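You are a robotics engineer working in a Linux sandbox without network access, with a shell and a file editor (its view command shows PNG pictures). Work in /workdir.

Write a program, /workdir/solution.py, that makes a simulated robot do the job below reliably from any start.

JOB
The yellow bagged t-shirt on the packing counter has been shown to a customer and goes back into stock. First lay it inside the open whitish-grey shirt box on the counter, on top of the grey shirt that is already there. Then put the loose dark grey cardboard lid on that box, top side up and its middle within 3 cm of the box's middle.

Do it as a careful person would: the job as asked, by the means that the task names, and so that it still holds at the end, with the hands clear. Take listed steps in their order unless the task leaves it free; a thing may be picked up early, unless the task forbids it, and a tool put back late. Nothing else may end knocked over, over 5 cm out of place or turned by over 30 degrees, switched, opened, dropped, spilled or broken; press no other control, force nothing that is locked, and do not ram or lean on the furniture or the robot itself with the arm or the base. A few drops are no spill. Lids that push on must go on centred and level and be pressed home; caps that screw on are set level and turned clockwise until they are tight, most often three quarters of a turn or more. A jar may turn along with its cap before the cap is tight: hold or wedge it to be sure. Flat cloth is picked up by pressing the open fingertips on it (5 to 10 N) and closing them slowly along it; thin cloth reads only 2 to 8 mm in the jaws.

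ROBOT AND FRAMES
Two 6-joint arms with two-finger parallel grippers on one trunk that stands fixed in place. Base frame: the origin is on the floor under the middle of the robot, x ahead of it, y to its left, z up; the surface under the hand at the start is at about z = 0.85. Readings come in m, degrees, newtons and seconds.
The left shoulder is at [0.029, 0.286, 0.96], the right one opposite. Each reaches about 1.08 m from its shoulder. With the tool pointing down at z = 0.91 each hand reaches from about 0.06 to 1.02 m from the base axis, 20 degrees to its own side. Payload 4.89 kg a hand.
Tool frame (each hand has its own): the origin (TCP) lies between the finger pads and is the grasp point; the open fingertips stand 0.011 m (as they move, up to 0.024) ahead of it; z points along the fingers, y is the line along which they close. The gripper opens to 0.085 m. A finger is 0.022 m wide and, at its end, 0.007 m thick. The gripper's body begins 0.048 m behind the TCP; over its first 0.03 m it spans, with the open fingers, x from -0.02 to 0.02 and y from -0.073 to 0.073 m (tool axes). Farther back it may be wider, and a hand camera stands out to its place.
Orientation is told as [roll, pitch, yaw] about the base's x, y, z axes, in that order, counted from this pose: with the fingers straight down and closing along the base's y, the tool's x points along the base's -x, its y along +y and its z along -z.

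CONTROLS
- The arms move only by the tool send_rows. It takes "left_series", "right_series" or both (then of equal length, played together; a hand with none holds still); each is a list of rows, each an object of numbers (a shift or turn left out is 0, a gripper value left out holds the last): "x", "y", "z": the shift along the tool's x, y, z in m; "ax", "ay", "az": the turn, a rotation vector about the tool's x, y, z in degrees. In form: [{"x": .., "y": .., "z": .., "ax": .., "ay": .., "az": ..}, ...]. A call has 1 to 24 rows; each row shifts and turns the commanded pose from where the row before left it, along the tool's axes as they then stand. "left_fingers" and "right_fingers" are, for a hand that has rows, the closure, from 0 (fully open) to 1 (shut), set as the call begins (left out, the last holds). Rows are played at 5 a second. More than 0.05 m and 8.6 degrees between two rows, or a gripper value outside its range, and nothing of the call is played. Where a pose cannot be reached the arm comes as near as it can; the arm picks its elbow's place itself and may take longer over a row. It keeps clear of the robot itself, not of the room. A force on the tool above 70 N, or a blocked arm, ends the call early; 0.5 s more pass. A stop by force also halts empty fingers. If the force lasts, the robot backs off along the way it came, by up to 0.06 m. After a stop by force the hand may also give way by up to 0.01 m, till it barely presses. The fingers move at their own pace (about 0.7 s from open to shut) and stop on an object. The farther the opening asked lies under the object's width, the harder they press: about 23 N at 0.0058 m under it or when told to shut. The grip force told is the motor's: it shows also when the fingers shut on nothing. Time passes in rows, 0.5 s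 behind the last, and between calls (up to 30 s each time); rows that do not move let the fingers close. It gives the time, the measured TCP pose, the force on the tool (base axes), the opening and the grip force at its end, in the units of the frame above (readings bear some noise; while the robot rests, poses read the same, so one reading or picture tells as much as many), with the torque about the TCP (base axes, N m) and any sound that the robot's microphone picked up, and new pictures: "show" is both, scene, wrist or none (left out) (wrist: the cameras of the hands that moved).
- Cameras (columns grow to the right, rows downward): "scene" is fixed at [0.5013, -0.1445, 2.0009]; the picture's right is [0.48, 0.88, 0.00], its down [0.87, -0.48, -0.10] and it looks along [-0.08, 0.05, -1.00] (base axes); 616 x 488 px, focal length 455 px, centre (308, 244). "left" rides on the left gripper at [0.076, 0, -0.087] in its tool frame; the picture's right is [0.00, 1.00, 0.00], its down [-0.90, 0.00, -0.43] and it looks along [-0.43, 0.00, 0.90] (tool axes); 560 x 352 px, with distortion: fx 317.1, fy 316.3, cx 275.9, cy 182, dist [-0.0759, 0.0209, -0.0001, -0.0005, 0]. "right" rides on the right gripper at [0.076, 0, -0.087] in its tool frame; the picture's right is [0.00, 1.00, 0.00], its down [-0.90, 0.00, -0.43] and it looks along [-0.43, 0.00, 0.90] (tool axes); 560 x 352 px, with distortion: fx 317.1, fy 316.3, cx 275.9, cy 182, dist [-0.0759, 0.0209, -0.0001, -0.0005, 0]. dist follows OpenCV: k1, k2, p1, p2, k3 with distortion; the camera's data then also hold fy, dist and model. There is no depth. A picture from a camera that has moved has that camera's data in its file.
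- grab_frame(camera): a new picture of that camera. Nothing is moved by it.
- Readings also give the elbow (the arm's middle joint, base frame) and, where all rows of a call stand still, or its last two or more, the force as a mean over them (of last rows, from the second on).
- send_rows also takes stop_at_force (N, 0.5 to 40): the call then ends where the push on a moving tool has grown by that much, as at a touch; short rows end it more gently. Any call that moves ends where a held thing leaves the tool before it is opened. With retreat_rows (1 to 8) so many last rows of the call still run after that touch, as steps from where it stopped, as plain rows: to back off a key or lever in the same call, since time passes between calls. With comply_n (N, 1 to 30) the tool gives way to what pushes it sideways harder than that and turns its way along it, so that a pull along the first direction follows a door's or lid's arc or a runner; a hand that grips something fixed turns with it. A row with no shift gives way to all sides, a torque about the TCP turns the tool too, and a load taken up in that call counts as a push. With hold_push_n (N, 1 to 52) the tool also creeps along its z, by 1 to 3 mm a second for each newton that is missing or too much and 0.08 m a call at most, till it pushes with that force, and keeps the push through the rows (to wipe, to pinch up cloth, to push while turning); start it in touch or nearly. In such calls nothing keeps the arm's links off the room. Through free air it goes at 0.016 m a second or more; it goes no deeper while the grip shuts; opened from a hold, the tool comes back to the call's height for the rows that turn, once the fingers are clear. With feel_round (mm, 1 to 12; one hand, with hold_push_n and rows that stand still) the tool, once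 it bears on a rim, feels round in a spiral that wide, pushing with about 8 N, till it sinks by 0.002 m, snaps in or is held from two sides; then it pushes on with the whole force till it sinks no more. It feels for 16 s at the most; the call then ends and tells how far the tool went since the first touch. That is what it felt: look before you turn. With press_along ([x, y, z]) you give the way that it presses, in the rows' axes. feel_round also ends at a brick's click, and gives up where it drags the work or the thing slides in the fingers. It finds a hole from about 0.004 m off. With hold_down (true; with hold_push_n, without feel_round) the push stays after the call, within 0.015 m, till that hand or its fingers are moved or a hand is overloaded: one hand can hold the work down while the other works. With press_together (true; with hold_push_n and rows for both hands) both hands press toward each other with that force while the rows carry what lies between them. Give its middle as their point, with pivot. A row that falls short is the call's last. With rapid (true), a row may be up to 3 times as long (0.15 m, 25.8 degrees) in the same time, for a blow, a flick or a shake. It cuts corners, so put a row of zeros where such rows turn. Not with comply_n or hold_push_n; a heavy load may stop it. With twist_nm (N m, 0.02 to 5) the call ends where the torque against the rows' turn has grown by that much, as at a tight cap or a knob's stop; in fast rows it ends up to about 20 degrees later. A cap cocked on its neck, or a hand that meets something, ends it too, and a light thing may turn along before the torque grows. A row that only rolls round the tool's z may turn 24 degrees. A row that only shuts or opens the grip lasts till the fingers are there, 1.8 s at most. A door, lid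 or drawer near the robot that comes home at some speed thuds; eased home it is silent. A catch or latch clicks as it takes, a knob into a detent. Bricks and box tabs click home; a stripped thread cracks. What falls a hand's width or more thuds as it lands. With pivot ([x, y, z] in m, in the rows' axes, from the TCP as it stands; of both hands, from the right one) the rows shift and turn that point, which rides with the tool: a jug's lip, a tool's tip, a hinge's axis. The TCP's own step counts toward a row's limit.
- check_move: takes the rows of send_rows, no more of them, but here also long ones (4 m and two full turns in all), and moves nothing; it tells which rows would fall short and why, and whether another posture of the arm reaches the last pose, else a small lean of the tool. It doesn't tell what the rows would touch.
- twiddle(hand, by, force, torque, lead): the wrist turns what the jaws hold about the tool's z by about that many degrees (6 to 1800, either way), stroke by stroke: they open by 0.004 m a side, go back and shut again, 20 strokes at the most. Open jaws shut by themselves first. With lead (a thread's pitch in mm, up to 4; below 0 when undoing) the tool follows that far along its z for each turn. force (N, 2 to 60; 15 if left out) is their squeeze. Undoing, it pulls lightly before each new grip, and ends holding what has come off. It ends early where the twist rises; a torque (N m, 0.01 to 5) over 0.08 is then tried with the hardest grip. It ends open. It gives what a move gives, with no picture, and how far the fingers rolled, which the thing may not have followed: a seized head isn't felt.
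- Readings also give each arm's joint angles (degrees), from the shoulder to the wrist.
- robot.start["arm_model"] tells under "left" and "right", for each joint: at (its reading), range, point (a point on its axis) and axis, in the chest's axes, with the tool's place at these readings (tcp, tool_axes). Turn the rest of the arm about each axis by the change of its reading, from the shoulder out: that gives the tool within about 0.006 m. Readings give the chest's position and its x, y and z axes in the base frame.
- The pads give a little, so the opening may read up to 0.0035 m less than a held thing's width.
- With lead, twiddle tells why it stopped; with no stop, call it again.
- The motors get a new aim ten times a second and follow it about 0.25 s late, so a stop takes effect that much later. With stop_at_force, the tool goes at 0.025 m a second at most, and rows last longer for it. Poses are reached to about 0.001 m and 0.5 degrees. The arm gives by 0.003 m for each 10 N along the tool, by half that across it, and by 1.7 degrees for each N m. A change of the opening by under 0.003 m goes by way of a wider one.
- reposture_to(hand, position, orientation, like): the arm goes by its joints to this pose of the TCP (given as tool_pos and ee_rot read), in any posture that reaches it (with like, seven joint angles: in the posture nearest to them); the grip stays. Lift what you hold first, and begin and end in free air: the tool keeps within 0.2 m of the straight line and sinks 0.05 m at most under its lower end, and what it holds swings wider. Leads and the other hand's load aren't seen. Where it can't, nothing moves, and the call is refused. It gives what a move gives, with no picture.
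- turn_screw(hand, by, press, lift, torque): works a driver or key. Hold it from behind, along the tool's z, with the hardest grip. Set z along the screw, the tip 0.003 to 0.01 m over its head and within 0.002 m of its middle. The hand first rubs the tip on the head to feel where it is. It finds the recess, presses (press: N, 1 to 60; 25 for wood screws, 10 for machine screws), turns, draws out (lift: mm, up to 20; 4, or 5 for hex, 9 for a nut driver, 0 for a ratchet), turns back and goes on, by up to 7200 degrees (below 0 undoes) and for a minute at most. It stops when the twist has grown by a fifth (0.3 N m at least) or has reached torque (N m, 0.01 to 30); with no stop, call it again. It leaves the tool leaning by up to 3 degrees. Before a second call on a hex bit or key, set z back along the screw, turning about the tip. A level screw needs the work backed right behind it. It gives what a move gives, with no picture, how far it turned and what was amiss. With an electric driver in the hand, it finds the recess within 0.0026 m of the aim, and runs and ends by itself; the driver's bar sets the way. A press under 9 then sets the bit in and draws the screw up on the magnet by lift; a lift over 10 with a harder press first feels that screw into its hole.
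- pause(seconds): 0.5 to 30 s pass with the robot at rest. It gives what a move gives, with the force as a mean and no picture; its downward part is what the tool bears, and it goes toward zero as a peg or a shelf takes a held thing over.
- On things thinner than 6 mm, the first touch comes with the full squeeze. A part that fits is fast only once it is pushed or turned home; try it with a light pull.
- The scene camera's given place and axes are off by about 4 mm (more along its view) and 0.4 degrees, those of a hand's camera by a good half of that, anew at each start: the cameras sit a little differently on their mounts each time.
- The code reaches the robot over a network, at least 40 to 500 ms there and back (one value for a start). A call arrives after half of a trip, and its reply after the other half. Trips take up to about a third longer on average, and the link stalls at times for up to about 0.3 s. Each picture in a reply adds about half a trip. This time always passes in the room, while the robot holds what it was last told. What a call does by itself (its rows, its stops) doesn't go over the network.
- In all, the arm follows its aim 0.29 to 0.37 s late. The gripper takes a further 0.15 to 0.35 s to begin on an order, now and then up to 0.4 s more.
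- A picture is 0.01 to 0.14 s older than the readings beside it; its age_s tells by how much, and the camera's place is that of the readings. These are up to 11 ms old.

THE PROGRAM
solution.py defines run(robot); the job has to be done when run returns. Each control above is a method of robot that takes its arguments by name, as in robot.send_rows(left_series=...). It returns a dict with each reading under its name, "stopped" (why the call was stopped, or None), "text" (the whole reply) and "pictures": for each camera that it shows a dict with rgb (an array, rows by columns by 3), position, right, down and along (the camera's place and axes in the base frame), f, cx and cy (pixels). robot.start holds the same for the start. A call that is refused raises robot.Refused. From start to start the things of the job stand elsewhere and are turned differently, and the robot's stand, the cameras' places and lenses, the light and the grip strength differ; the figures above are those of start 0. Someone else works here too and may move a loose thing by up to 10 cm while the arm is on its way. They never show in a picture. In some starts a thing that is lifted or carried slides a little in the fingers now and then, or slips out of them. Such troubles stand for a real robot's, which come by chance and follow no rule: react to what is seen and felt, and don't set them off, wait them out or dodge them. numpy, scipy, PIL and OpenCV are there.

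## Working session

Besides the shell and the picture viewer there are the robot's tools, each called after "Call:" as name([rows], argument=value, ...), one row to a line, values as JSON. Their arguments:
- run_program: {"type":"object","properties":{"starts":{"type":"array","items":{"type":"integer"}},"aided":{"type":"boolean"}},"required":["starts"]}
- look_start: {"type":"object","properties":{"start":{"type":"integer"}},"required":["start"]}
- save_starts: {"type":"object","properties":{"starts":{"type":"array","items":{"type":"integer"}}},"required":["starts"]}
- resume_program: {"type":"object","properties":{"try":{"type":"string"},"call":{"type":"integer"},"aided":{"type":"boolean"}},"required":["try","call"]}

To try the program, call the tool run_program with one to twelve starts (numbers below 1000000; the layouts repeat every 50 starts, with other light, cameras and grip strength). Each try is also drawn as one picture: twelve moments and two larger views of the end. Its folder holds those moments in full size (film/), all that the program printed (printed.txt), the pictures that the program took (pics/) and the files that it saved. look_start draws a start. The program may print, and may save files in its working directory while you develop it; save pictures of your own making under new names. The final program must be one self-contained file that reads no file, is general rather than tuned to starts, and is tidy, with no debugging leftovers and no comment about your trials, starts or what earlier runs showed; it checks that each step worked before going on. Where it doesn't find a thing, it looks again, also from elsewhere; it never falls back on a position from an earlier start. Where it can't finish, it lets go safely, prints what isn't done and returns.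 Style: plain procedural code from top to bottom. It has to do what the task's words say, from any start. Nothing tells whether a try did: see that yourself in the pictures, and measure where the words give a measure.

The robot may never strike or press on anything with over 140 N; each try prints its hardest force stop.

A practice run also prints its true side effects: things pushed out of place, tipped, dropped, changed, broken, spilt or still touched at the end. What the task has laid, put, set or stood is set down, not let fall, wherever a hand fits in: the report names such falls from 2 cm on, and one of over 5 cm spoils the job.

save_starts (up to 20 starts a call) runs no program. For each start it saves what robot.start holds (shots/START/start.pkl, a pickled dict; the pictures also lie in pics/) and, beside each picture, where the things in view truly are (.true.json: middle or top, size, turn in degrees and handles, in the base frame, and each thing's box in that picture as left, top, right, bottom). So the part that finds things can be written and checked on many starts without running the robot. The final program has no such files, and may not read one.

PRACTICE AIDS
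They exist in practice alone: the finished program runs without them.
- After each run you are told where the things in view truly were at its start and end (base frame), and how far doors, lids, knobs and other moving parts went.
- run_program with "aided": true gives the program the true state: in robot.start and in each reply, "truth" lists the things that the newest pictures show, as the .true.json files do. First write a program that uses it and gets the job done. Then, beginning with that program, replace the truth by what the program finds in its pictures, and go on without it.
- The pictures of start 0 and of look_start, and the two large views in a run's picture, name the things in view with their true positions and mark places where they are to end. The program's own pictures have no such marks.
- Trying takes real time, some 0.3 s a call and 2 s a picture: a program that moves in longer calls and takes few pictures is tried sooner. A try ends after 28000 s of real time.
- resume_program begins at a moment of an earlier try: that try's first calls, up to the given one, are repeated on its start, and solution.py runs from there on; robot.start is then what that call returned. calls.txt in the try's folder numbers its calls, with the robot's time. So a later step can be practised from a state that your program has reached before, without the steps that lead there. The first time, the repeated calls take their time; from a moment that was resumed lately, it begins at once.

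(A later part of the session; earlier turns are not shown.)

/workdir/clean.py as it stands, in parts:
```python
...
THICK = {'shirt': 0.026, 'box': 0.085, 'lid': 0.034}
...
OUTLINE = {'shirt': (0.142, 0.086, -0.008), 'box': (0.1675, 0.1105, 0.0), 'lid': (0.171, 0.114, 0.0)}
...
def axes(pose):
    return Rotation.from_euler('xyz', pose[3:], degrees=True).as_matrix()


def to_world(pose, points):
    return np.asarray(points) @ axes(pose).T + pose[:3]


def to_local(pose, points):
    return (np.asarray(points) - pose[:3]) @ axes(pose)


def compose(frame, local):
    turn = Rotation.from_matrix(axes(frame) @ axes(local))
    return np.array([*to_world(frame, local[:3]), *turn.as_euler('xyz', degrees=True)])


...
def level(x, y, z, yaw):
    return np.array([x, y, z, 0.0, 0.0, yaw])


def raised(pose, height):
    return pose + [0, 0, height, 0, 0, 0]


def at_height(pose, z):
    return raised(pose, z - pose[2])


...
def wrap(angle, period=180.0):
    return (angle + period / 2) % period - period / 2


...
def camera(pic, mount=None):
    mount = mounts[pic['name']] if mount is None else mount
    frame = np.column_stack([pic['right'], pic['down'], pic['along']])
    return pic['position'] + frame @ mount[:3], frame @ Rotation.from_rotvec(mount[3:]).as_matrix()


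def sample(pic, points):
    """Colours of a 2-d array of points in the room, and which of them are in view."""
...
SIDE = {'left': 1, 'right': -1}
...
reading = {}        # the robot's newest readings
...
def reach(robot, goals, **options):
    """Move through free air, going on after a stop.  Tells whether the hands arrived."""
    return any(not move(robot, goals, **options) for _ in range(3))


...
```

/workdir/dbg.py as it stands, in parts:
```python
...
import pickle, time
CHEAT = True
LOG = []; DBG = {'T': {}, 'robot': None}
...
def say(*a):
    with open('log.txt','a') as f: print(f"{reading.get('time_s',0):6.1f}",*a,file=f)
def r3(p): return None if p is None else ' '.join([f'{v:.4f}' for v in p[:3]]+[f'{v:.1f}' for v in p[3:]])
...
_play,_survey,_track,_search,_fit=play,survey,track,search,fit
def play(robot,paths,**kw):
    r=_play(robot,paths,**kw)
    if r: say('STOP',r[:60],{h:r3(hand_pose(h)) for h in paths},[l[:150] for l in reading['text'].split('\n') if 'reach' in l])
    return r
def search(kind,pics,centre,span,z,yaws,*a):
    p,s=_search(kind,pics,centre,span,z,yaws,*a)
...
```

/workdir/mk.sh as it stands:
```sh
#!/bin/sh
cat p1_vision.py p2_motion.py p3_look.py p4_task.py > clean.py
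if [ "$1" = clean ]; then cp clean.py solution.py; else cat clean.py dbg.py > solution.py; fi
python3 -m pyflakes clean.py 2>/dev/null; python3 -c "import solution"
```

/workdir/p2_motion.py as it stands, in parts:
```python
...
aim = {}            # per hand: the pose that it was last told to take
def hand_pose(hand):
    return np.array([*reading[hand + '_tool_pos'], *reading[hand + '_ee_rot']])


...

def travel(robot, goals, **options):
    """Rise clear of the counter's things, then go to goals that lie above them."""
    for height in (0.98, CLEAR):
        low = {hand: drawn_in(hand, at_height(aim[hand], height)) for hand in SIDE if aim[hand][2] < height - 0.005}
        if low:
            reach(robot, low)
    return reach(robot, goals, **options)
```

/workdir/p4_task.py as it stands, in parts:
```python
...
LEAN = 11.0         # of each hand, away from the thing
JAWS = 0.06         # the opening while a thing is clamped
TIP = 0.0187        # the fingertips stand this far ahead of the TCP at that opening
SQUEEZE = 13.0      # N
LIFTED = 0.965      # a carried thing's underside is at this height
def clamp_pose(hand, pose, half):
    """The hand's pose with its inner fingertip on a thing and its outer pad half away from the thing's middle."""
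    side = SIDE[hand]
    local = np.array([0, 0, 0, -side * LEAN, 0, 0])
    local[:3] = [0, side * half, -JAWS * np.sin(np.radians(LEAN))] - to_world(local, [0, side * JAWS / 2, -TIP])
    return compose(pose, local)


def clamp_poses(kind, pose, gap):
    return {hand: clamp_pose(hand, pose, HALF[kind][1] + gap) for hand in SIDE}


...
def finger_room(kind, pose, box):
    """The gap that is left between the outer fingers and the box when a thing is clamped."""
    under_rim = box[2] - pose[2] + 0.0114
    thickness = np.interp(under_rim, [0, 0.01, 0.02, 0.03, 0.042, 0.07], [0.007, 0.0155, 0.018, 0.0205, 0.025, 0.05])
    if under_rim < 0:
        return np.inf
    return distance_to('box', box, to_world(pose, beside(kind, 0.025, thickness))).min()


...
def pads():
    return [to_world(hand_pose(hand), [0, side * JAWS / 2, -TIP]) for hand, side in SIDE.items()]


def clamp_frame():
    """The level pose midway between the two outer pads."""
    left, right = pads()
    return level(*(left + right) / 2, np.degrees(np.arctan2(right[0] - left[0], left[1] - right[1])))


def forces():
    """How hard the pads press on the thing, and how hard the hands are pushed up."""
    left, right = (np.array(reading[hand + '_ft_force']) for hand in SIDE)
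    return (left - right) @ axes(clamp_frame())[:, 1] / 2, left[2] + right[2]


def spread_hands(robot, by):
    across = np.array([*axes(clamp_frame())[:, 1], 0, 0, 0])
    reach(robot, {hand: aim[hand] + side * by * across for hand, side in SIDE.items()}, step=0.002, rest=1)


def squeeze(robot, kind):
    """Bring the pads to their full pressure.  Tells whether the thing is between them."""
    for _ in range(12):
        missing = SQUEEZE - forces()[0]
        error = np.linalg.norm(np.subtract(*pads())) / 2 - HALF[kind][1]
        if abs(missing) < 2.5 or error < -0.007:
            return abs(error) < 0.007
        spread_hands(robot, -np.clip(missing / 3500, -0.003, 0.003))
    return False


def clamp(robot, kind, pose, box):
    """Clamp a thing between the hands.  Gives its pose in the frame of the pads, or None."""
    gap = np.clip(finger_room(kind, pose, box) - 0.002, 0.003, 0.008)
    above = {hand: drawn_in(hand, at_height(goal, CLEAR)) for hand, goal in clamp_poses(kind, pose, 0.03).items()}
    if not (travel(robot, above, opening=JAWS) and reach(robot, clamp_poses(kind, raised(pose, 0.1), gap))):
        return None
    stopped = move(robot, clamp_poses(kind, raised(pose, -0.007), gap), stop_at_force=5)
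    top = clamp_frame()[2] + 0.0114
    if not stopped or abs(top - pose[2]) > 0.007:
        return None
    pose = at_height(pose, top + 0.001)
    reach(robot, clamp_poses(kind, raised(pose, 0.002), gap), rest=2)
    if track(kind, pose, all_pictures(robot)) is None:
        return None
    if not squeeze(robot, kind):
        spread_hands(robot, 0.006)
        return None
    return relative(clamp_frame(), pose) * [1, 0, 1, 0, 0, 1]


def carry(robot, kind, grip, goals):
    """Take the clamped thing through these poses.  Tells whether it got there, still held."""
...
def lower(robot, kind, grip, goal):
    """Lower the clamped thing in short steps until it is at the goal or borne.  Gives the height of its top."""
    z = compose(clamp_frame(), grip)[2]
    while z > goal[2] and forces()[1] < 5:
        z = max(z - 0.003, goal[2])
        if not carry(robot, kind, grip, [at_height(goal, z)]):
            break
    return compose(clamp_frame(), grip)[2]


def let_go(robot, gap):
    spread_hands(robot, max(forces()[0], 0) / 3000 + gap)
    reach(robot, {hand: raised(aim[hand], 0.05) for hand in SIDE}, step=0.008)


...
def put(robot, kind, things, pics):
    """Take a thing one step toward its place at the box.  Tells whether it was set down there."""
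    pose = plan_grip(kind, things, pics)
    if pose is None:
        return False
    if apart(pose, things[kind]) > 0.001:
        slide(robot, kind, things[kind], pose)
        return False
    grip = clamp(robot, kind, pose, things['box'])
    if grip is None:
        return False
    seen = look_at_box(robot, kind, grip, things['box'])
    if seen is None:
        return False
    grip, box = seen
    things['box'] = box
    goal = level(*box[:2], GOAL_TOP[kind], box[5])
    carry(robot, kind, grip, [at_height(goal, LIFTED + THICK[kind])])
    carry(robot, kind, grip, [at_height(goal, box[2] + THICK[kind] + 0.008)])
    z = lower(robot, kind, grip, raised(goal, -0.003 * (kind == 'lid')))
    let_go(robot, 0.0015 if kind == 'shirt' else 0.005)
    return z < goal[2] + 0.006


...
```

View /workdir/runs/011_start4/film.png

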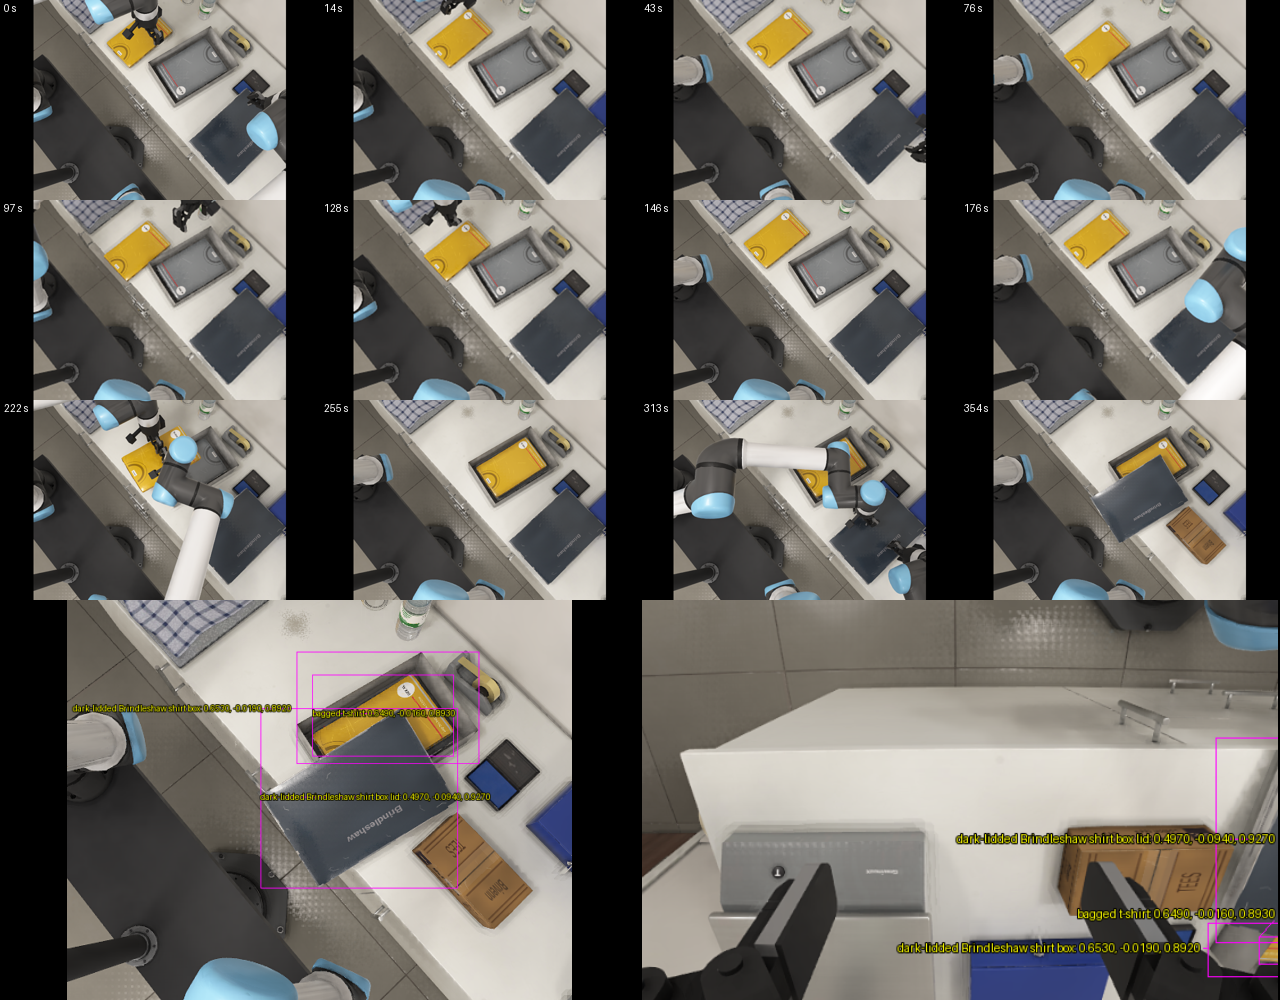

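```bash
cd /workdir && awk '$2>309 && $2<335' runs/011_start4/calls.txt | tr '\n' ';'; cat > solution.py <<'EOF'
def run(robot):
    s=robot.start
    print(s.get('stopped'))
    for h in('left','right'): print([s.get(h+k) for k in('_tool_pos','_ee_rot','_ft_force','_ft_torque','_gripper_width')])
    print([l for l in s['text'].split('\n') if 'sound' in l.lower() or 'hear' in l.lower()])
    for t in robot.grab_frame(camera='scene')['truth']:
        if t['name'].endswith('shirt box lid'): print(t['centre'],t['yaw'],t['tilt'])
EOF
```

```text
131 311.8 s send_rows;132 313.1 s send_rows;133 313.2 s grab_frame;134 313.3 s grab_frame;135 313.5 s grab_frame;136 315.2 s send_rows;137 316.6 s send_rows;138 317.9 s send_rows;139 319.3 s send_rows;140 321.3 s send_rows;141 322.8 s send_rows;142 324.2 s send_rows;143 328.1 s send_rows;144 329.3 s send_rows;145 330.6 s send_rows;146 332.0 s send_rows;147 333.3 s send_rows;
```

Call:
resume_program(try="011_start4", call=144, aided=true)

```text
start 4: the program ran to its end; ended at 327 s after 1 calls; force stops 0; side effects: box white lid is still touched; bagged t-shirt was let fall 4 cm into its place; picture: runs/012_start4/film.png
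truly, at the start (base frame, m): bagged t-shirt middle [0.576, 0.265, 0.863], turned 90.0 degrees; dark-lidded Brindleshaw shirt box top [0.653, -0.019, 0.853], turned -100.0 degrees; dark-lidded Brindleshaw shirt box lid middle [0.58, -0.37, 0.908], turned 90.0 degrees; dark-lidded Brindleshaw shirt box middle [0.653, -0.019, 0.892], turned -100.0 degrees; bagged t-shirt middle [0.653, -0.019, 0.867], turned -100.0 degrees; ink pad middle [0.803, -0.27, 0.858], turned -90.0 degrees; cash box key middle [0.756, -0.509, 0.886], turned to 0.0 degrees (shut 0.0, open 90.0); cash box lid middle [0.841, -0.51, 0.913], turned to -0.0 degrees (shut 0.0, open 105.0); cash box middle [0.84, -0.51, 0.88], turned 90.0 degrees; water bottle middle [0.9, 0.15, 0.956], turned -90.0 degrees; tumbler middle [0.9, 0.27, 0.896], turned -90.0 degrees
truly, at the end (base frame, m): bagged t-shirt middle [0.649, -0.022, 0.893], turned 81.0 degrees; dark-lidded Brindleshaw shirt box top [0.653, -0.019, 0.853], turned -100.0 degrees; dark-lidded Brindleshaw shirt box lid middle [0.52, -0.112, 1.005], turned 82.0 degrees; dark-lidded Brindleshaw shirt box middle [0.653, -0.019, 0.892], turned -100.0 degrees; bagged t-shirt middle [0.653, -0.019, 0.867], turned -100.0 degrees; black-marked Brivenn t-shirt carton middle [0.58, -0.37, 0.886], turned 90.0 degrees; ink pad middle [0.803, -0.27, 0.858], turned -90.0 degrees; top packing counter drawer middle [0.613, 0.1, 0.662], slid to 0.0 (shut 0.0, open 0.488); tape dispenser middle [0.91, -0.07, 0.886], turned -90.0 degrees; water bottle middle [0.9, 0.15, 0.956], turned -90.0 degrees; cash box key middle [0.756, -0.509, 0.886], turned to 0.0 degrees (shut 0.0, open 90.0)
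truly, parts that move: cash box key turns from 0 (shut) to 90 (open) degrees: 0 at the start, 0 to 0 on the way, 0 at the end; cash box lid turns from 0 (shut) to 105 (open) degrees: -0 at the start, -0 to -0 on the way, -0 at the end; top packing counter drawer slides from 0 (shut) to 488 (open) mm: 0 at the start, 0 to 0 on the way, 0 at the end
None
[[0.5301, -0.0223, 1.0338], [-10.7, -0.3, -8.0], [-0.1, 4.0, 0.3], [-0.08, -0.03, -0.05], 0.0616]
[[0.5058, -0.2016, 1.0359], [9.9, -0.2, -7.9], [-0.7, -4.8, -1.0], [-0.05, 0.03, -0.04], 0.0616]
[]
[0.52, -0.112, 1.005] 82.0 0
```

Call:
resume_program(try="011_start4", call=143, aided=true)

```text
start 4: the program ran to its end; ended at 326 s after 1 calls; force stops 0; side effects: box white lid is still touched; bagged t-shirt was let fall 4 cm into its place; picture: runs/013_start4/film.png
truly, at the start (base frame, m): bagged t-shirt middle [0.576, 0.265, 0.863], turned 90.0 degrees; dark-lidded Brindleshaw shirt box top [0.653, -0.019, 0.853], turned -100.0 degrees; dark-lidded Brindleshaw shirt box lid middle [0.58, -0.37, 0.908], turned 90.0 degrees; dark-lidded Brindleshaw shirt box middle [0.653, -0.019, 0.892], turned -100.0 degrees; bagged t-shirt middle [0.653, -0.019, 0.867], turned -100.0 degrees; ink pad middle [0.803, -0.27, 0.858], turned -90.0 degrees; cash box key middle [0.756, -0.509, 0.886], turned to 0.0 degrees (shut 0.0, open 90.0); cash box lid middle [0.841, -0.51, 0.913], turned to -0.0 degrees (shut 0.0, open 105.0); cash box middle [0.84, -0.51, 0.88], turned 90.0 degrees; water bottle middle [0.9, 0.15, 0.956], turned -90.0 degrees; tumbler middle [0.9, 0.27, 0.896], turned -90.0 degrees
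truly, at the end (base frame, m): bagged t-shirt middle [0.649, -0.022, 0.893], turned 81.0 degrees; dark-lidded Brindleshaw shirt box top [0.653, -0.019, 0.853], turned -100.0 degrees; dark-lidded Brindleshaw shirt box lid middle [0.519, -0.111, 0.99], turned 81.0 degrees; dark-lidded Brindleshaw shirt box middle [0.653, -0.019, 0.892], turned -100.0 degrees; bagged t-shirt middle [0.653, -0.019, 0.867], turned -100.0 degrees; black-marked Brivenn t-shirt carton middle [0.58, -0.37, 0.886], turned 90.0 degrees; ink pad middle [0.803, -0.27, 0.858], turned -90.0 degrees; top packing counter drawer middle [0.613, 0.1, 0.662], slid to 0.0 (shut 0.0, open 0.488); tape dispenser middle [0.91, -0.07, 0.886], turned -90.0 degrees; water bottle middle [0.9, 0.15, 0.956], turned -90.0 degrees; cash box key middle [0.756, -0.509, 0.886], turned to 0.0 degrees (shut 0.0, open 90.0)
truly, parts that move: cash box key turns from 0 (shut) to 90 (open) degrees: 0 at the start, 0 to 0 on the way, 0 at the end; cash box lid turns from 0 (shut) to 105 (open) degrees: -0 at the start, -0 to -0 on the way, -0 at the end; top packing counter drawer slides from 0 (shut) to 488 (open) mm: 0 at the start, 0 to 0 on the way, 0 at the end
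stopped in row 16 (left hand): the held thing left the tool; the commanded pose is now the measured one
[[0.5301, -0.0219, 1.0182], [-10.4, -0.2, -8.4], [0.3, 2.9, 0.0], [0.04, -0.02, 0.01], 0.062]
[[0.5045, -0.2008, 1.0188], [10.5, -0.1, -8.4], [-1.0, -6.0, -1.3], [0.06, 0.03, -0.03], 0.0616]
[]
[0.52, -0.11, 0.989] 81.0 0
```

```bash
cd /workdir && python3 - <<'EOF'
s=open('p4_task.py').read()
s=s.replace("SQUEEZE = 13.0 ","SQUEEZE = 15.0 ")
s=s.replace("reach(robot, clamp_poses(kind, raised(pose, 0.002), gap), rest=2)","reach(robot, clamp_poses(kind, raised(pose, 0.0035), gap), rest=2)")
s=s.replace("-np.clip(missing / 3500, -0.003, 0.003))","-np.clip(missing / 1900, -0.004, 0.004))")
s=s.replace('''    spread_hands(robot, max(forces()[0], 0) / 3000 + gap)
''','''    spread_hands(robot, max(forces()[0], 0) / 1650 + gap)
''')
s=s.replace("let_go(robot, 0.0015 if kind == 'shirt' else 0.005)","let_go(robot, 0.001 if kind == 'shirt' else 0.005)")
open('p4_task.py','w').write(s)
s=open('dbg.py').read()
s=s.replace("    r=_play(robot,paths,**kw)\n","""    r=_play(robot,paths,**kw)
    if VERBOSE and len(paths)==2 and np.linalg.norm(np.subtract(*pads()))<0.27 and clamp_frame()[2]<1.05:
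        say('    .',r3(clamp_frame()),'F %.1f %.1f'%forces(),'half %.4f'%(np.linalg.norm(np.subtract(*pads()))/2),'dz %.1f'%(np.subtract(*pads())[2]*1000),*[f"{reading[h+'_gripper_width']:.4f}" for h in SIDE])
""").replace("CHEAT = True","CHEAT = True; VERBOSE = True")
open('dbg.py','w').write(s)
EOF
./mk.sh
```

```text
(no output)
```

Call:
run_program(starts=[4], aided=true)

```text
start 4: the program ran to its end; ended at 236 s after 124 calls; force stops 0; side effects: none; picture: runs/014_start4/film.png
truly, at the start (base frame, m): bagged t-shirt middle [0.576, 0.265, 0.863], turned 90.0 degrees; dark-lidded Brindleshaw shirt box top [0.653, -0.019, 0.853], turned -100.0 degrees; dark-lidded Brindleshaw shirt box lid middle [0.58, -0.37, 0.908], turned 90.0 degrees; dark-lidded Brindleshaw shirt box middle [0.653, -0.019, 0.892], turned -100.0 degrees; bagged t-shirt middle [0.653, -0.019, 0.867], turned -100.0 degrees; ink pad middle [0.803, -0.27, 0.858], turned -90.0 degrees; cash box key middle [0.756, -0.509, 0.886], turned to 0.0 degrees (shut 0.0, open 90.0); cash box lid middle [0.841, -0.51, 0.913], turned to -0.0 degrees (shut 0.0, open 105.0); cash box middle [0.84, -0.51, 0.88], turned 90.0 degrees; water bottle middle [0.9, 0.15, 0.956], turned -90.0 degrees; tumbler middle [0.9, 0.27, 0.896], turned -90.0 degrees
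truly, at the end (base frame, m): dark-lidded Brindleshaw shirt box lid middle [0.653, -0.018, 0.92], turned 80.0 degrees; dark-lidded Brindleshaw shirt box middle [0.653, -0.019, 0.892], turned -100.0 degrees
truly, parts that move: cash box key turns from 0 (shut) to 90 (open) degrees: 0 at the start, 0 to 0 on the way, 0 at the end; cash box lid turns from 0 (shut) to 105 (open) degrees: -0 at the start, -0 to -0 on the way, -0 at the end; top packing counter drawer slides from 0 (shut) to 488 (open) mm: 0 at the start, 0 to 0 on the way, 0 at the end
```

```bash
cd /workdir && cut -c1-170 runs/014_start4/log.txt | awk '!/   \. / || (++n%2==0)'
```

```text
  44.9   fit shirt[0.2 0.6 -0.6 | 2.1 -0.5 0.5 tilt0][30 30 30 30] box[-1.7 0.1 0.4 | 0.0 -0.0 0.1 tilt0][29 30 30 30] lid[0.3 1.1 3.0 | 1.2 1.1 0.4 tilt0][27 27 30 27]
  44.9 plan_grip -> 0.5762 0.2656 0.8754 0.0 0.0 0.5 F 0.3 0.8 half 0.5311
  65.0     . 0.5790 0.2651 0.8639 0.0 0.0 -0.7 F 0.3 2.0 half 0.0948 dz -0.1 0.0600 0.0603
  65.0 STOP stopped in row 3 (right hand): the force on the tool changed {'left': '0.5802 0.3341 0.8880 -11.2 0.1 0.2', 'right': '0.5776 0.1961 0.8881 11.2 -0.1 0.5'} []
  66.4 track shirt[0.2 -0.4 0.3 | 0.0 0.0 0.5 tilt0]
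  66.4   fit shirt[-0.2 0.7 0.5 | 0.0 -0.3 0.8 tilt0][ 9 28 17 16]
  68.3     . 0.5746 0.2664 0.8675 0.0 0.0 0.7 F -0.2 -0.7 half 0.0923 dz 0.1 0.0600 0.0603
  71.2     . 0.5746 0.2663 0.8664 0.0 0.0 1.4 F 6.1 2.2 half 0.0869 dz 0.2 0.0620 0.0621
  73.4 clamp -> 0.0015 -0.0000 0.0103 0.0 0.0 -0.9 F 14.1 1.7 half 0.0855
  75.4     . 0.5739 0.2677 0.9808 0.0 0.0 1.8 F 12.8 -1.8 half 0.0858 dz 0.5 0.0639 0.0641
  79.5     . 0.5201 0.0722 0.9987 0.0 0.0 -9.9 F 16.4 -1.0 half 0.0853 dz -2.0 0.0648 0.0648
  81.8     . 0.5380 0.0716 1.0145 0.0 0.0 -8.4 F 14.9 -2.6 half 0.0855 dz 0.7 0.0645 0.0644
  82.9 track shirt[-0.6 0.4 -0.1 | 0.0 0.0 -0.3 tilt0]
  82.9   fit shirt[-2.0 1.0 -0.8 | 0.0 -1.0 -0.2 tilt0][12 28 12 11]
  82.9 track box[-1.7 0.1 0.4 | 0.0 0.0 0.1 tilt0]
  82.9   fit box[-2.2 0.6 0.6 | 0.0 -0.0 -0.4 tilt0][28 10  8 20]
  82.9 look_at_box ->  F 15.2 -2.1 half 0.0855
  86.2     . 0.6508 -0.0179 0.9822 0.0 0.0 -9.6 F 13.0 -1.7 half 0.0858 dz -2.8 0.0637 0.0639
  88.5     . 0.6493 -0.0180 0.9560 0.0 0.0 -8.7 F 14.0 -2.7 half 0.0856 dz -3.1 0.0644 0.0644
  90.4     . 0.6498 -0.0189 0.9500 0.0 0.0 -8.7 F 15.2 -1.5 half 0.0856 dz -2.0 0.0644 0.0644
  92.3     . 0.6499 -0.0186 0.9441 0.0 0.0 -9.6 F 14.7 -2.5 half 0.0854 dz -3.1 0.0645 0.0646
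  94.2     . 0.6499 -0.0183 0.9384 0.0 0.0 -8.4 F 14.9 -2.3 half 0.0855 dz 0.3 0.0645 0.0646
  96.0     . 0.6500 -0.0191 0.9318 0.0 0.0 -9.1 F 14.8 -0.5 half 0.0855 dz -0.3 0.0645 0.0646
  97.9     . 0.6506 -0.0181 0.9257 0.0 0.0 -8.8 F 15.3 -2.8 half 0.0855 dz -0.7 0.0645 0.0646
  99.8     . 0.6499 -0.0184 0.9203 0.0 0.0 -9.1 F 14.6 -1.9 half 0.0856 dz -1.3 0.0645 0.0646
 101.7     . 0.6508 -0.0188 0.9141 0.0 0.0 -9.0 F 14.5 -1.1 half 0.0855 dz -1.4 0.0639 0.0639
 103.6     . 0.6501 -0.0181 0.9083 0.0 0.0 -9.0 F 13.9 -0.7 half 0.0855 dz -2.6 0.0639 0.0639
 105.5     . 0.6504 -0.0181 0.9028 0.0 0.0 -8.9 F 14.7 -1.4 half 0.0855 dz -1.6 0.0643 0.0644
 105.5 lower -> 0.9131562696375694 F 14.7 -1.4 half 0.0855
 109.6     . 0.6493 -0.0187 0.9519 0.0 0.0 -9.6 F 0.3 -0.4 half 0.0904 dz -2.2 0.0606 0.0609
 109.6 let_go -> None F 0.3 -0.4 half 0.0904
 109.6 put -> True F 0.3 -0.4 half 0.0904
 154.3   fit shirt[-2.4 -0.7 3.2 | 2.4 -1.2 0.2 tilt0][30 30 30 30] box[-1.9 0.3 0.2 | 0.0 -0.0 0.1 tilt0][28 30 30 30] lid[-2.4 2.8 1.4 | -1.7 -1.6 -0.4 tilt0][25 25 30 
 154.3 plan_grip -> 0.5776 -0.3672 0.9264 0.0 0.0 -0.4 F -0.2 -0.3 half 0.5324
 172.1     . 0.5749 -0.3682 0.9146 0.0 0.0 0.2 F 0.2 -0.2 half 0.1258 dz -2.7 0.0604 0.0602
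 172.1 STOP stopped in row 3 (left hand): the force on the tool changed  {'left': '0.5742 -0.2684 0.9373 -10.8 -0.2 -0.4', 'right': '0.5755 -0.4681 0.9400 10.9 0.1 -0.3'}
 173.5 track lid[-2.4 2.8 2.0 | 0.0 0.0 -0.4 tilt0]
 173.5   fit lid[-2.5 4.3 2.4 | 0.0 -3.6 0.0 tilt0][23 30 13  8]
 175.9     . 0.5783 -0.3669 0.9199 0.0 0.0 -0.8 F 0.3 1.2 half 0.1215 dz -2.5 0.0604 0.0602
 178.8     . 0.5788 -0.3665 0.9196 0.0 0.0 -1.4 F 8.1 2.3 half 0.1160 dz -2.9 0.0624 0.0624
 180.8 clamp -> -0.0008 -0.0000 0.0069 0.0 0.0 0.8 F 12.9 -0.4 half 0.1152
 182.3     . 0.5792 -0.3659 0.9927 0.0 0.0 -1.3 F 13.1 -1.1 half 0.1153 dz -7.3 0.0639 0.0636
 187.4     . 0.5164 -0.0669 1.0020 0.0 0.0 -10.1 F 15.7 -0.8 half 0.1150 dz -0.6 0.0643 0.0644
 189.5     . 0.5170 -0.0664 1.0182 0.0 0.0 -10.4 F 15.5 -1.5 half 0.1148 dz 0.5 0.0643 0.0644
 189.5 track lid[-1.9 0.5 1.1 | 0.0 0.0 0.4 tilt1]
 189.5   fit lid[-3.6 1.2 1.4 | -0.0 -4.9 -0.5 tilt1][27 28  7  6]
 189.5 track box[-1.9 0.3 0.2 | 0.0 0.0 0.1 tilt0]
 189.5   fit box[-2.0 2.4 0.4 | 0.0 -0.0 0.0 tilt0][27  6 18  4]
 189.5 look_at_box ->  F 15.5 -1.5 half 0.1148
 194.2     . 0.6516 -0.0187 0.9702 0.0 0.0 -10.7 F 12.9 1.1 half 0.1153 dz -0.9 0.0640 0.0638
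 196.1     . 0.6514 -0.0187 0.9636 0.0 0.0 -10.6 F 13.3 -0.5 half 0.1151 dz -2.0 0.0640 0.0638
 197.9     . 0.6521 -0.0187 0.9578 0.0 0.0 -10.5 F 13.2 -1.8 half 0.1151 dz -2.6 0.0640 0.0638
 199.8     . 0.6521 -0.0187 0.9517 0.0 0.0 -10.5 F 13.3 -1.4 half 0.1151 dz -1.9 0.0640 0.0641
 201.9     . 0.6520 -0.0186 0.9491 0.0 0.0 -11.0 F 14.1 -0.8 half 0.1151 dz -1.4 0.0640 0.0642
 203.8     . 0.6516 -0.0184 0.9441 0.0 0.0 -10.5 F 14.8 -1.0 half 0.1150 dz -2.6 0.0640 0.0642
 205.7     . 0.6527 -0.0182 0.9377 0.0 0.0 -10.7 F 15.6 -0.2 half 0.1149 dz -1.5 0.0643 0.0643
 207.5     . 0.6513 -0.0188 0.9320 0.0 0.0 -10.8 F 14.9 1.3 half 0.1147 dz -2.5 0.0644 0.0643
 208.5 lower -> 0.9382441850612843 F 15.2 13.0 half 0.1146
 211.0     . 0.6525 -0.0187 0.9272 0.0 0.0 -10.1 F -0.4 -1.2 half 0.1224 dz -2.8 0.0603 0.0603
 213.2 let_go -> None F 0.6 0.5 half 0.1227
 213.2 put -> True F 0.6 0.5 half 0.1227
 229.9   fit lid[-1.6 0.6 4.0 | -0.6 -0.3 0.3 tilt0][28 28 28 28]
```

```bash
cd /workdir && cat > L.py <<'EOF'
import pickle,glob,sys,time,os
import clean as V
from clean import *
def load(run):
    log=pickle.load(open(f'{run}/log.pkl','rb'))
    for e in log:
        for p in e['pics']: p['rgb']=cv2.imdecode(p['rgb'],cv2.IMREAD_COLOR)
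    return log
def err(p,t):
    if p is None: return 'None'
    d=to_local(t,p[:3])*1000
    return f'[{d[0]:5.1f}{d[1]:5.1f}{d[2]:5.1f} |{p[3]:5.1f}{p[4]:5.1f}{wrap(p[5]-t[5]):5.1f}]'
def rectified(kind,pose,pic,res=0.001,m=0.04,edges=None):
    L,W,lift=OUTLINE[kind]
    U=np.arange(-W-m,W+m,res);Vv=np.arange(-L-m,L+m,res)
    P=np.stack([*np.meshgrid(Vv,U),np.full((len(U),len(Vv)),lift)],-1)
    rgb,seen=sample(pic,to_world(pose,P))
    im=(rgb*seen[...,None]).astype(np.uint8).copy()
    k=int(round(m/res))
    for r_ in (k,im.shape[0]-k): im[r_,::10]=(255,0,0)
    for r_ in (k,im.shape[1]-k): im[::10,r_]=(255,0,0)
    if edges is not None:
        place,frame=camera(pic);eye,rays=to_local(pose,place),edges['rays']@frame.T@axes(pose)
        hits=eye+rays*((lift-eye[2])/rays[:,2:])
        for h in hits: cv2.circle(im,(int(round((h[0]+L+m)/res)),int(round((h[1]+W+m)/res))),1,(0,255,0),-1)
    return im
def sheet(ims,cols,out='/tmp/m.png',sc=1):
    H=max(i.shape[0] for i in ims);W=max(i.shape[1] for i in ims)
    S=np.zeros((H*((len(ims)+cols-1)//cols),W*cols,3),np.uint8)
    for k,i in enumerate(ims): S[k//cols*H:k//cols*H+i.shape[0],k%cols*W:k%cols*W+i.shape[1]]=i
    cv2.imwrite(out,cv2.resize(S[...,::-1],None,fx=sc,fy=sc,interpolation=cv2.INTER_AREA))
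EOF
python3 -c "
from L import *
log=load('runs/014_start4')
tr=[e for e in log if e['what']=='track']
ims=[]
for e in (tr[0],tr[1],tr[3],tr[4]):
    ims+=[cv2.resize(p['rgb'],(444,352)) if p['name']=='scene' else p['rgb'] for p in e['pics']]
sheet(ims,3,sc=0.85)"
```

```text
(no output)
```

View /tmp/m.png

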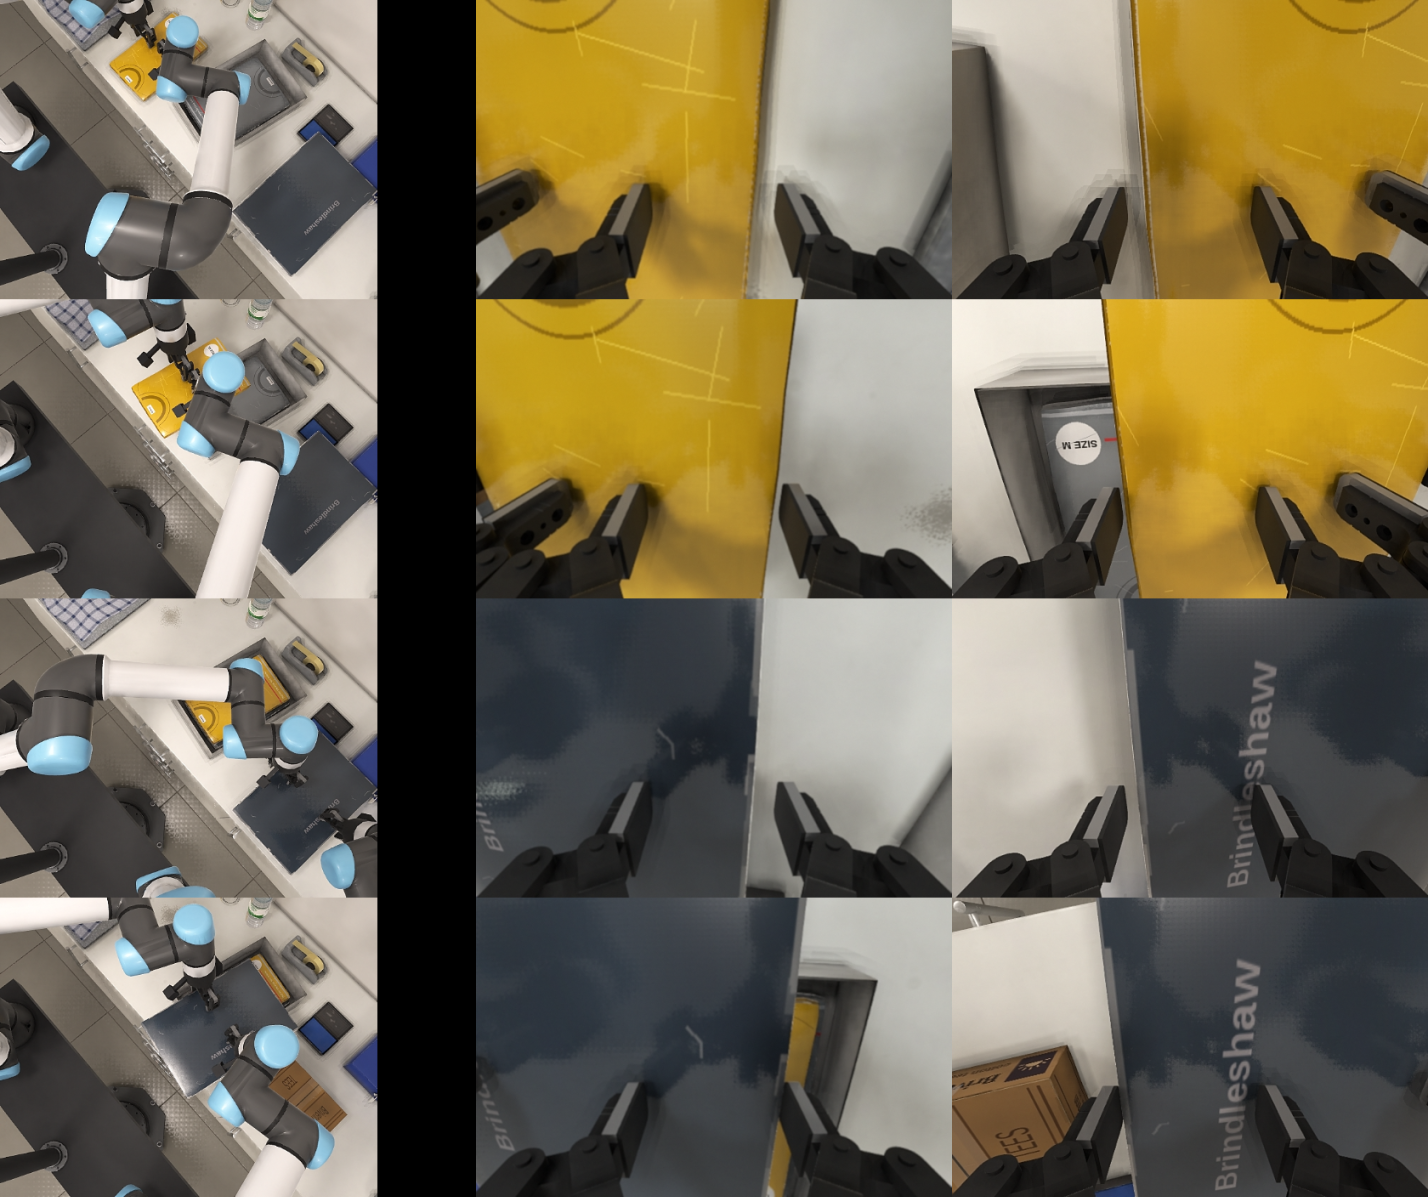

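```bash
cd /workdir && python3 - <<'EOF'
s=open('p2_motion.py').read()
s=s.replace('''def travel(''','''def settle(robot, goals):
    """Take out what the hands still miss of their goals."""
    for _ in range(4):
        errors = {hand: (goal - hand_pose(hand)) * [1, 1, 1, 0, 0, 0] for hand, goal in goals.items()}
        if max(map(np.linalg.norm, errors.values())) < 0.0008:
            return
        reach(robot, {hand: aim[hand] + 0.7 * error for hand, error in errors.items()})


def travel(''')
open('p2_motion.py','w').write(s)
s=open('p4_task.py').read()
s=s.replace('''    return [to_world(hand_pose(hand), [0, side * JAWS / 2, -TIP]) for hand, side in SIDE.items()]''','''    return [to_world(hand_pose(hand), [0, side * reading[hand + '_gripper_width'] / 2, -TIP])
            for hand, side in SIDE.items()]''')
s=s.replace('''    """The level pose midway between the two outer pads."""
    left, right = pads()
    return level(*(left + right) / 2, np.degrees(np.arctan2(right[0] - left[0], left[1] - right[1])))''','''    """The pose midway between the two outer pads, with its y from one to the other."""
    left, right = pads()
    x, y, z = left - right
    return np.array([*(left + right) / 2, *np.degrees([np.arctan2(z, np.hypot(x, y)), 0, np.arctan2(-x, y)])])''')
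s=s.replace('''        if abs(missing) < 2.5 or error < -0.007:
            return abs(error) < 0.007''','''        if abs(missing) < 3 or error < -0.005:
            return abs(error) < 0.005''')
s=s.replace('''    top = clamp_frame()[2] + 0.0114
    if not stopped or abs(top - pose[2]) > 0.007:
        return None
    pose = at_height(pose, top + 0.001)
    reach(robot, clamp_poses(kind, raised(pose, 0.0035), gap), rest=2)
''','''    top = min(pad[2] for pad in pads()) + STEP + 0.0005
    if not stopped or abs(top - pose[2]) > 0.007:
        return None
    # The inner fingers stay clear of the top.
    pose = at_height(pose, top)
    reach(robot, clamp_poses(kind, raised(pose, 0.003), gap))
    settle(robot, clamp_poses(kind, raised(pose, 0.003), gap))
''')
s=s.replace("-JAWS * np.sin(np.radians(LEAN))]","-STEP]").replace("pose[2] + 0.0114","pose[2] + STEP")
s=s.replace("SQUEEZE = 15.0 ","STEP = JAWS * np.sin(np.radians(LEAN))      # the outer fingertip is this much lower than the inner\nSQUEEZE = 15.0 ")
s=s.replace('''        if not carry(robot, kind, grip, [at_height(goal, z)]):''','''        if not carry(robot, kind, grip, [at_height((goal + compose(clamp_frame(), grip)) / 2, z)]):''')
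s=s.replace('''    carry(robot, kind, grip, [at_height(goal, box[2] + THICK[kind] + 0.008)])
    z = lower(robot, kind, grip, raised(goal, -0.003 * (kind == 'lid')))
''','''    for along, across in ((0, 0), (3, 0), (-3, 0), (0, 2), (0, -2), (4, 2), (-4, -2), (4, -2), (-4, 2)):
        target = compose(goal, level(along / 1000, across / 1000, -0.003 * (kind == 'lid'), 0))
        carry(robot, kind, grip, [at_height(target, box[2] + THICK[kind] + 0.012)])
        z = lower(robot, kind, grip, target)
        if z < goal[2] + 0.006:
            break
''')
open('p4_task.py','w').write(s)
s=open('dbg.py').read()
s=s.replace("""*[f"{reading[h+'_gripper_width']:.4f}" for h in SIDE])""","""*[np.round((hand_pose(h)-aim[h])[:3]*1000,1) for h in SIDE])""")
open('dbg.py','w').write(s)
EOF
./mk.sh; cat > S.sh <<'EOF'
#!/bin/sh
# short view of logs: S.sh NNN [pattern]
for d in $(ls -d runs/$1_start* | sort -V); do echo "== $d"; grep -E "${2:-CHEAT|STOP|lower|slide ->|clamp -> None|put}" $d/log.txt | grep -v "force on the tool changed" | cut -c1-${3:-150}; cat $d/printed.txt | tail -3; done
EOF
chmod +x S.sh
```

```text
(no output)
```

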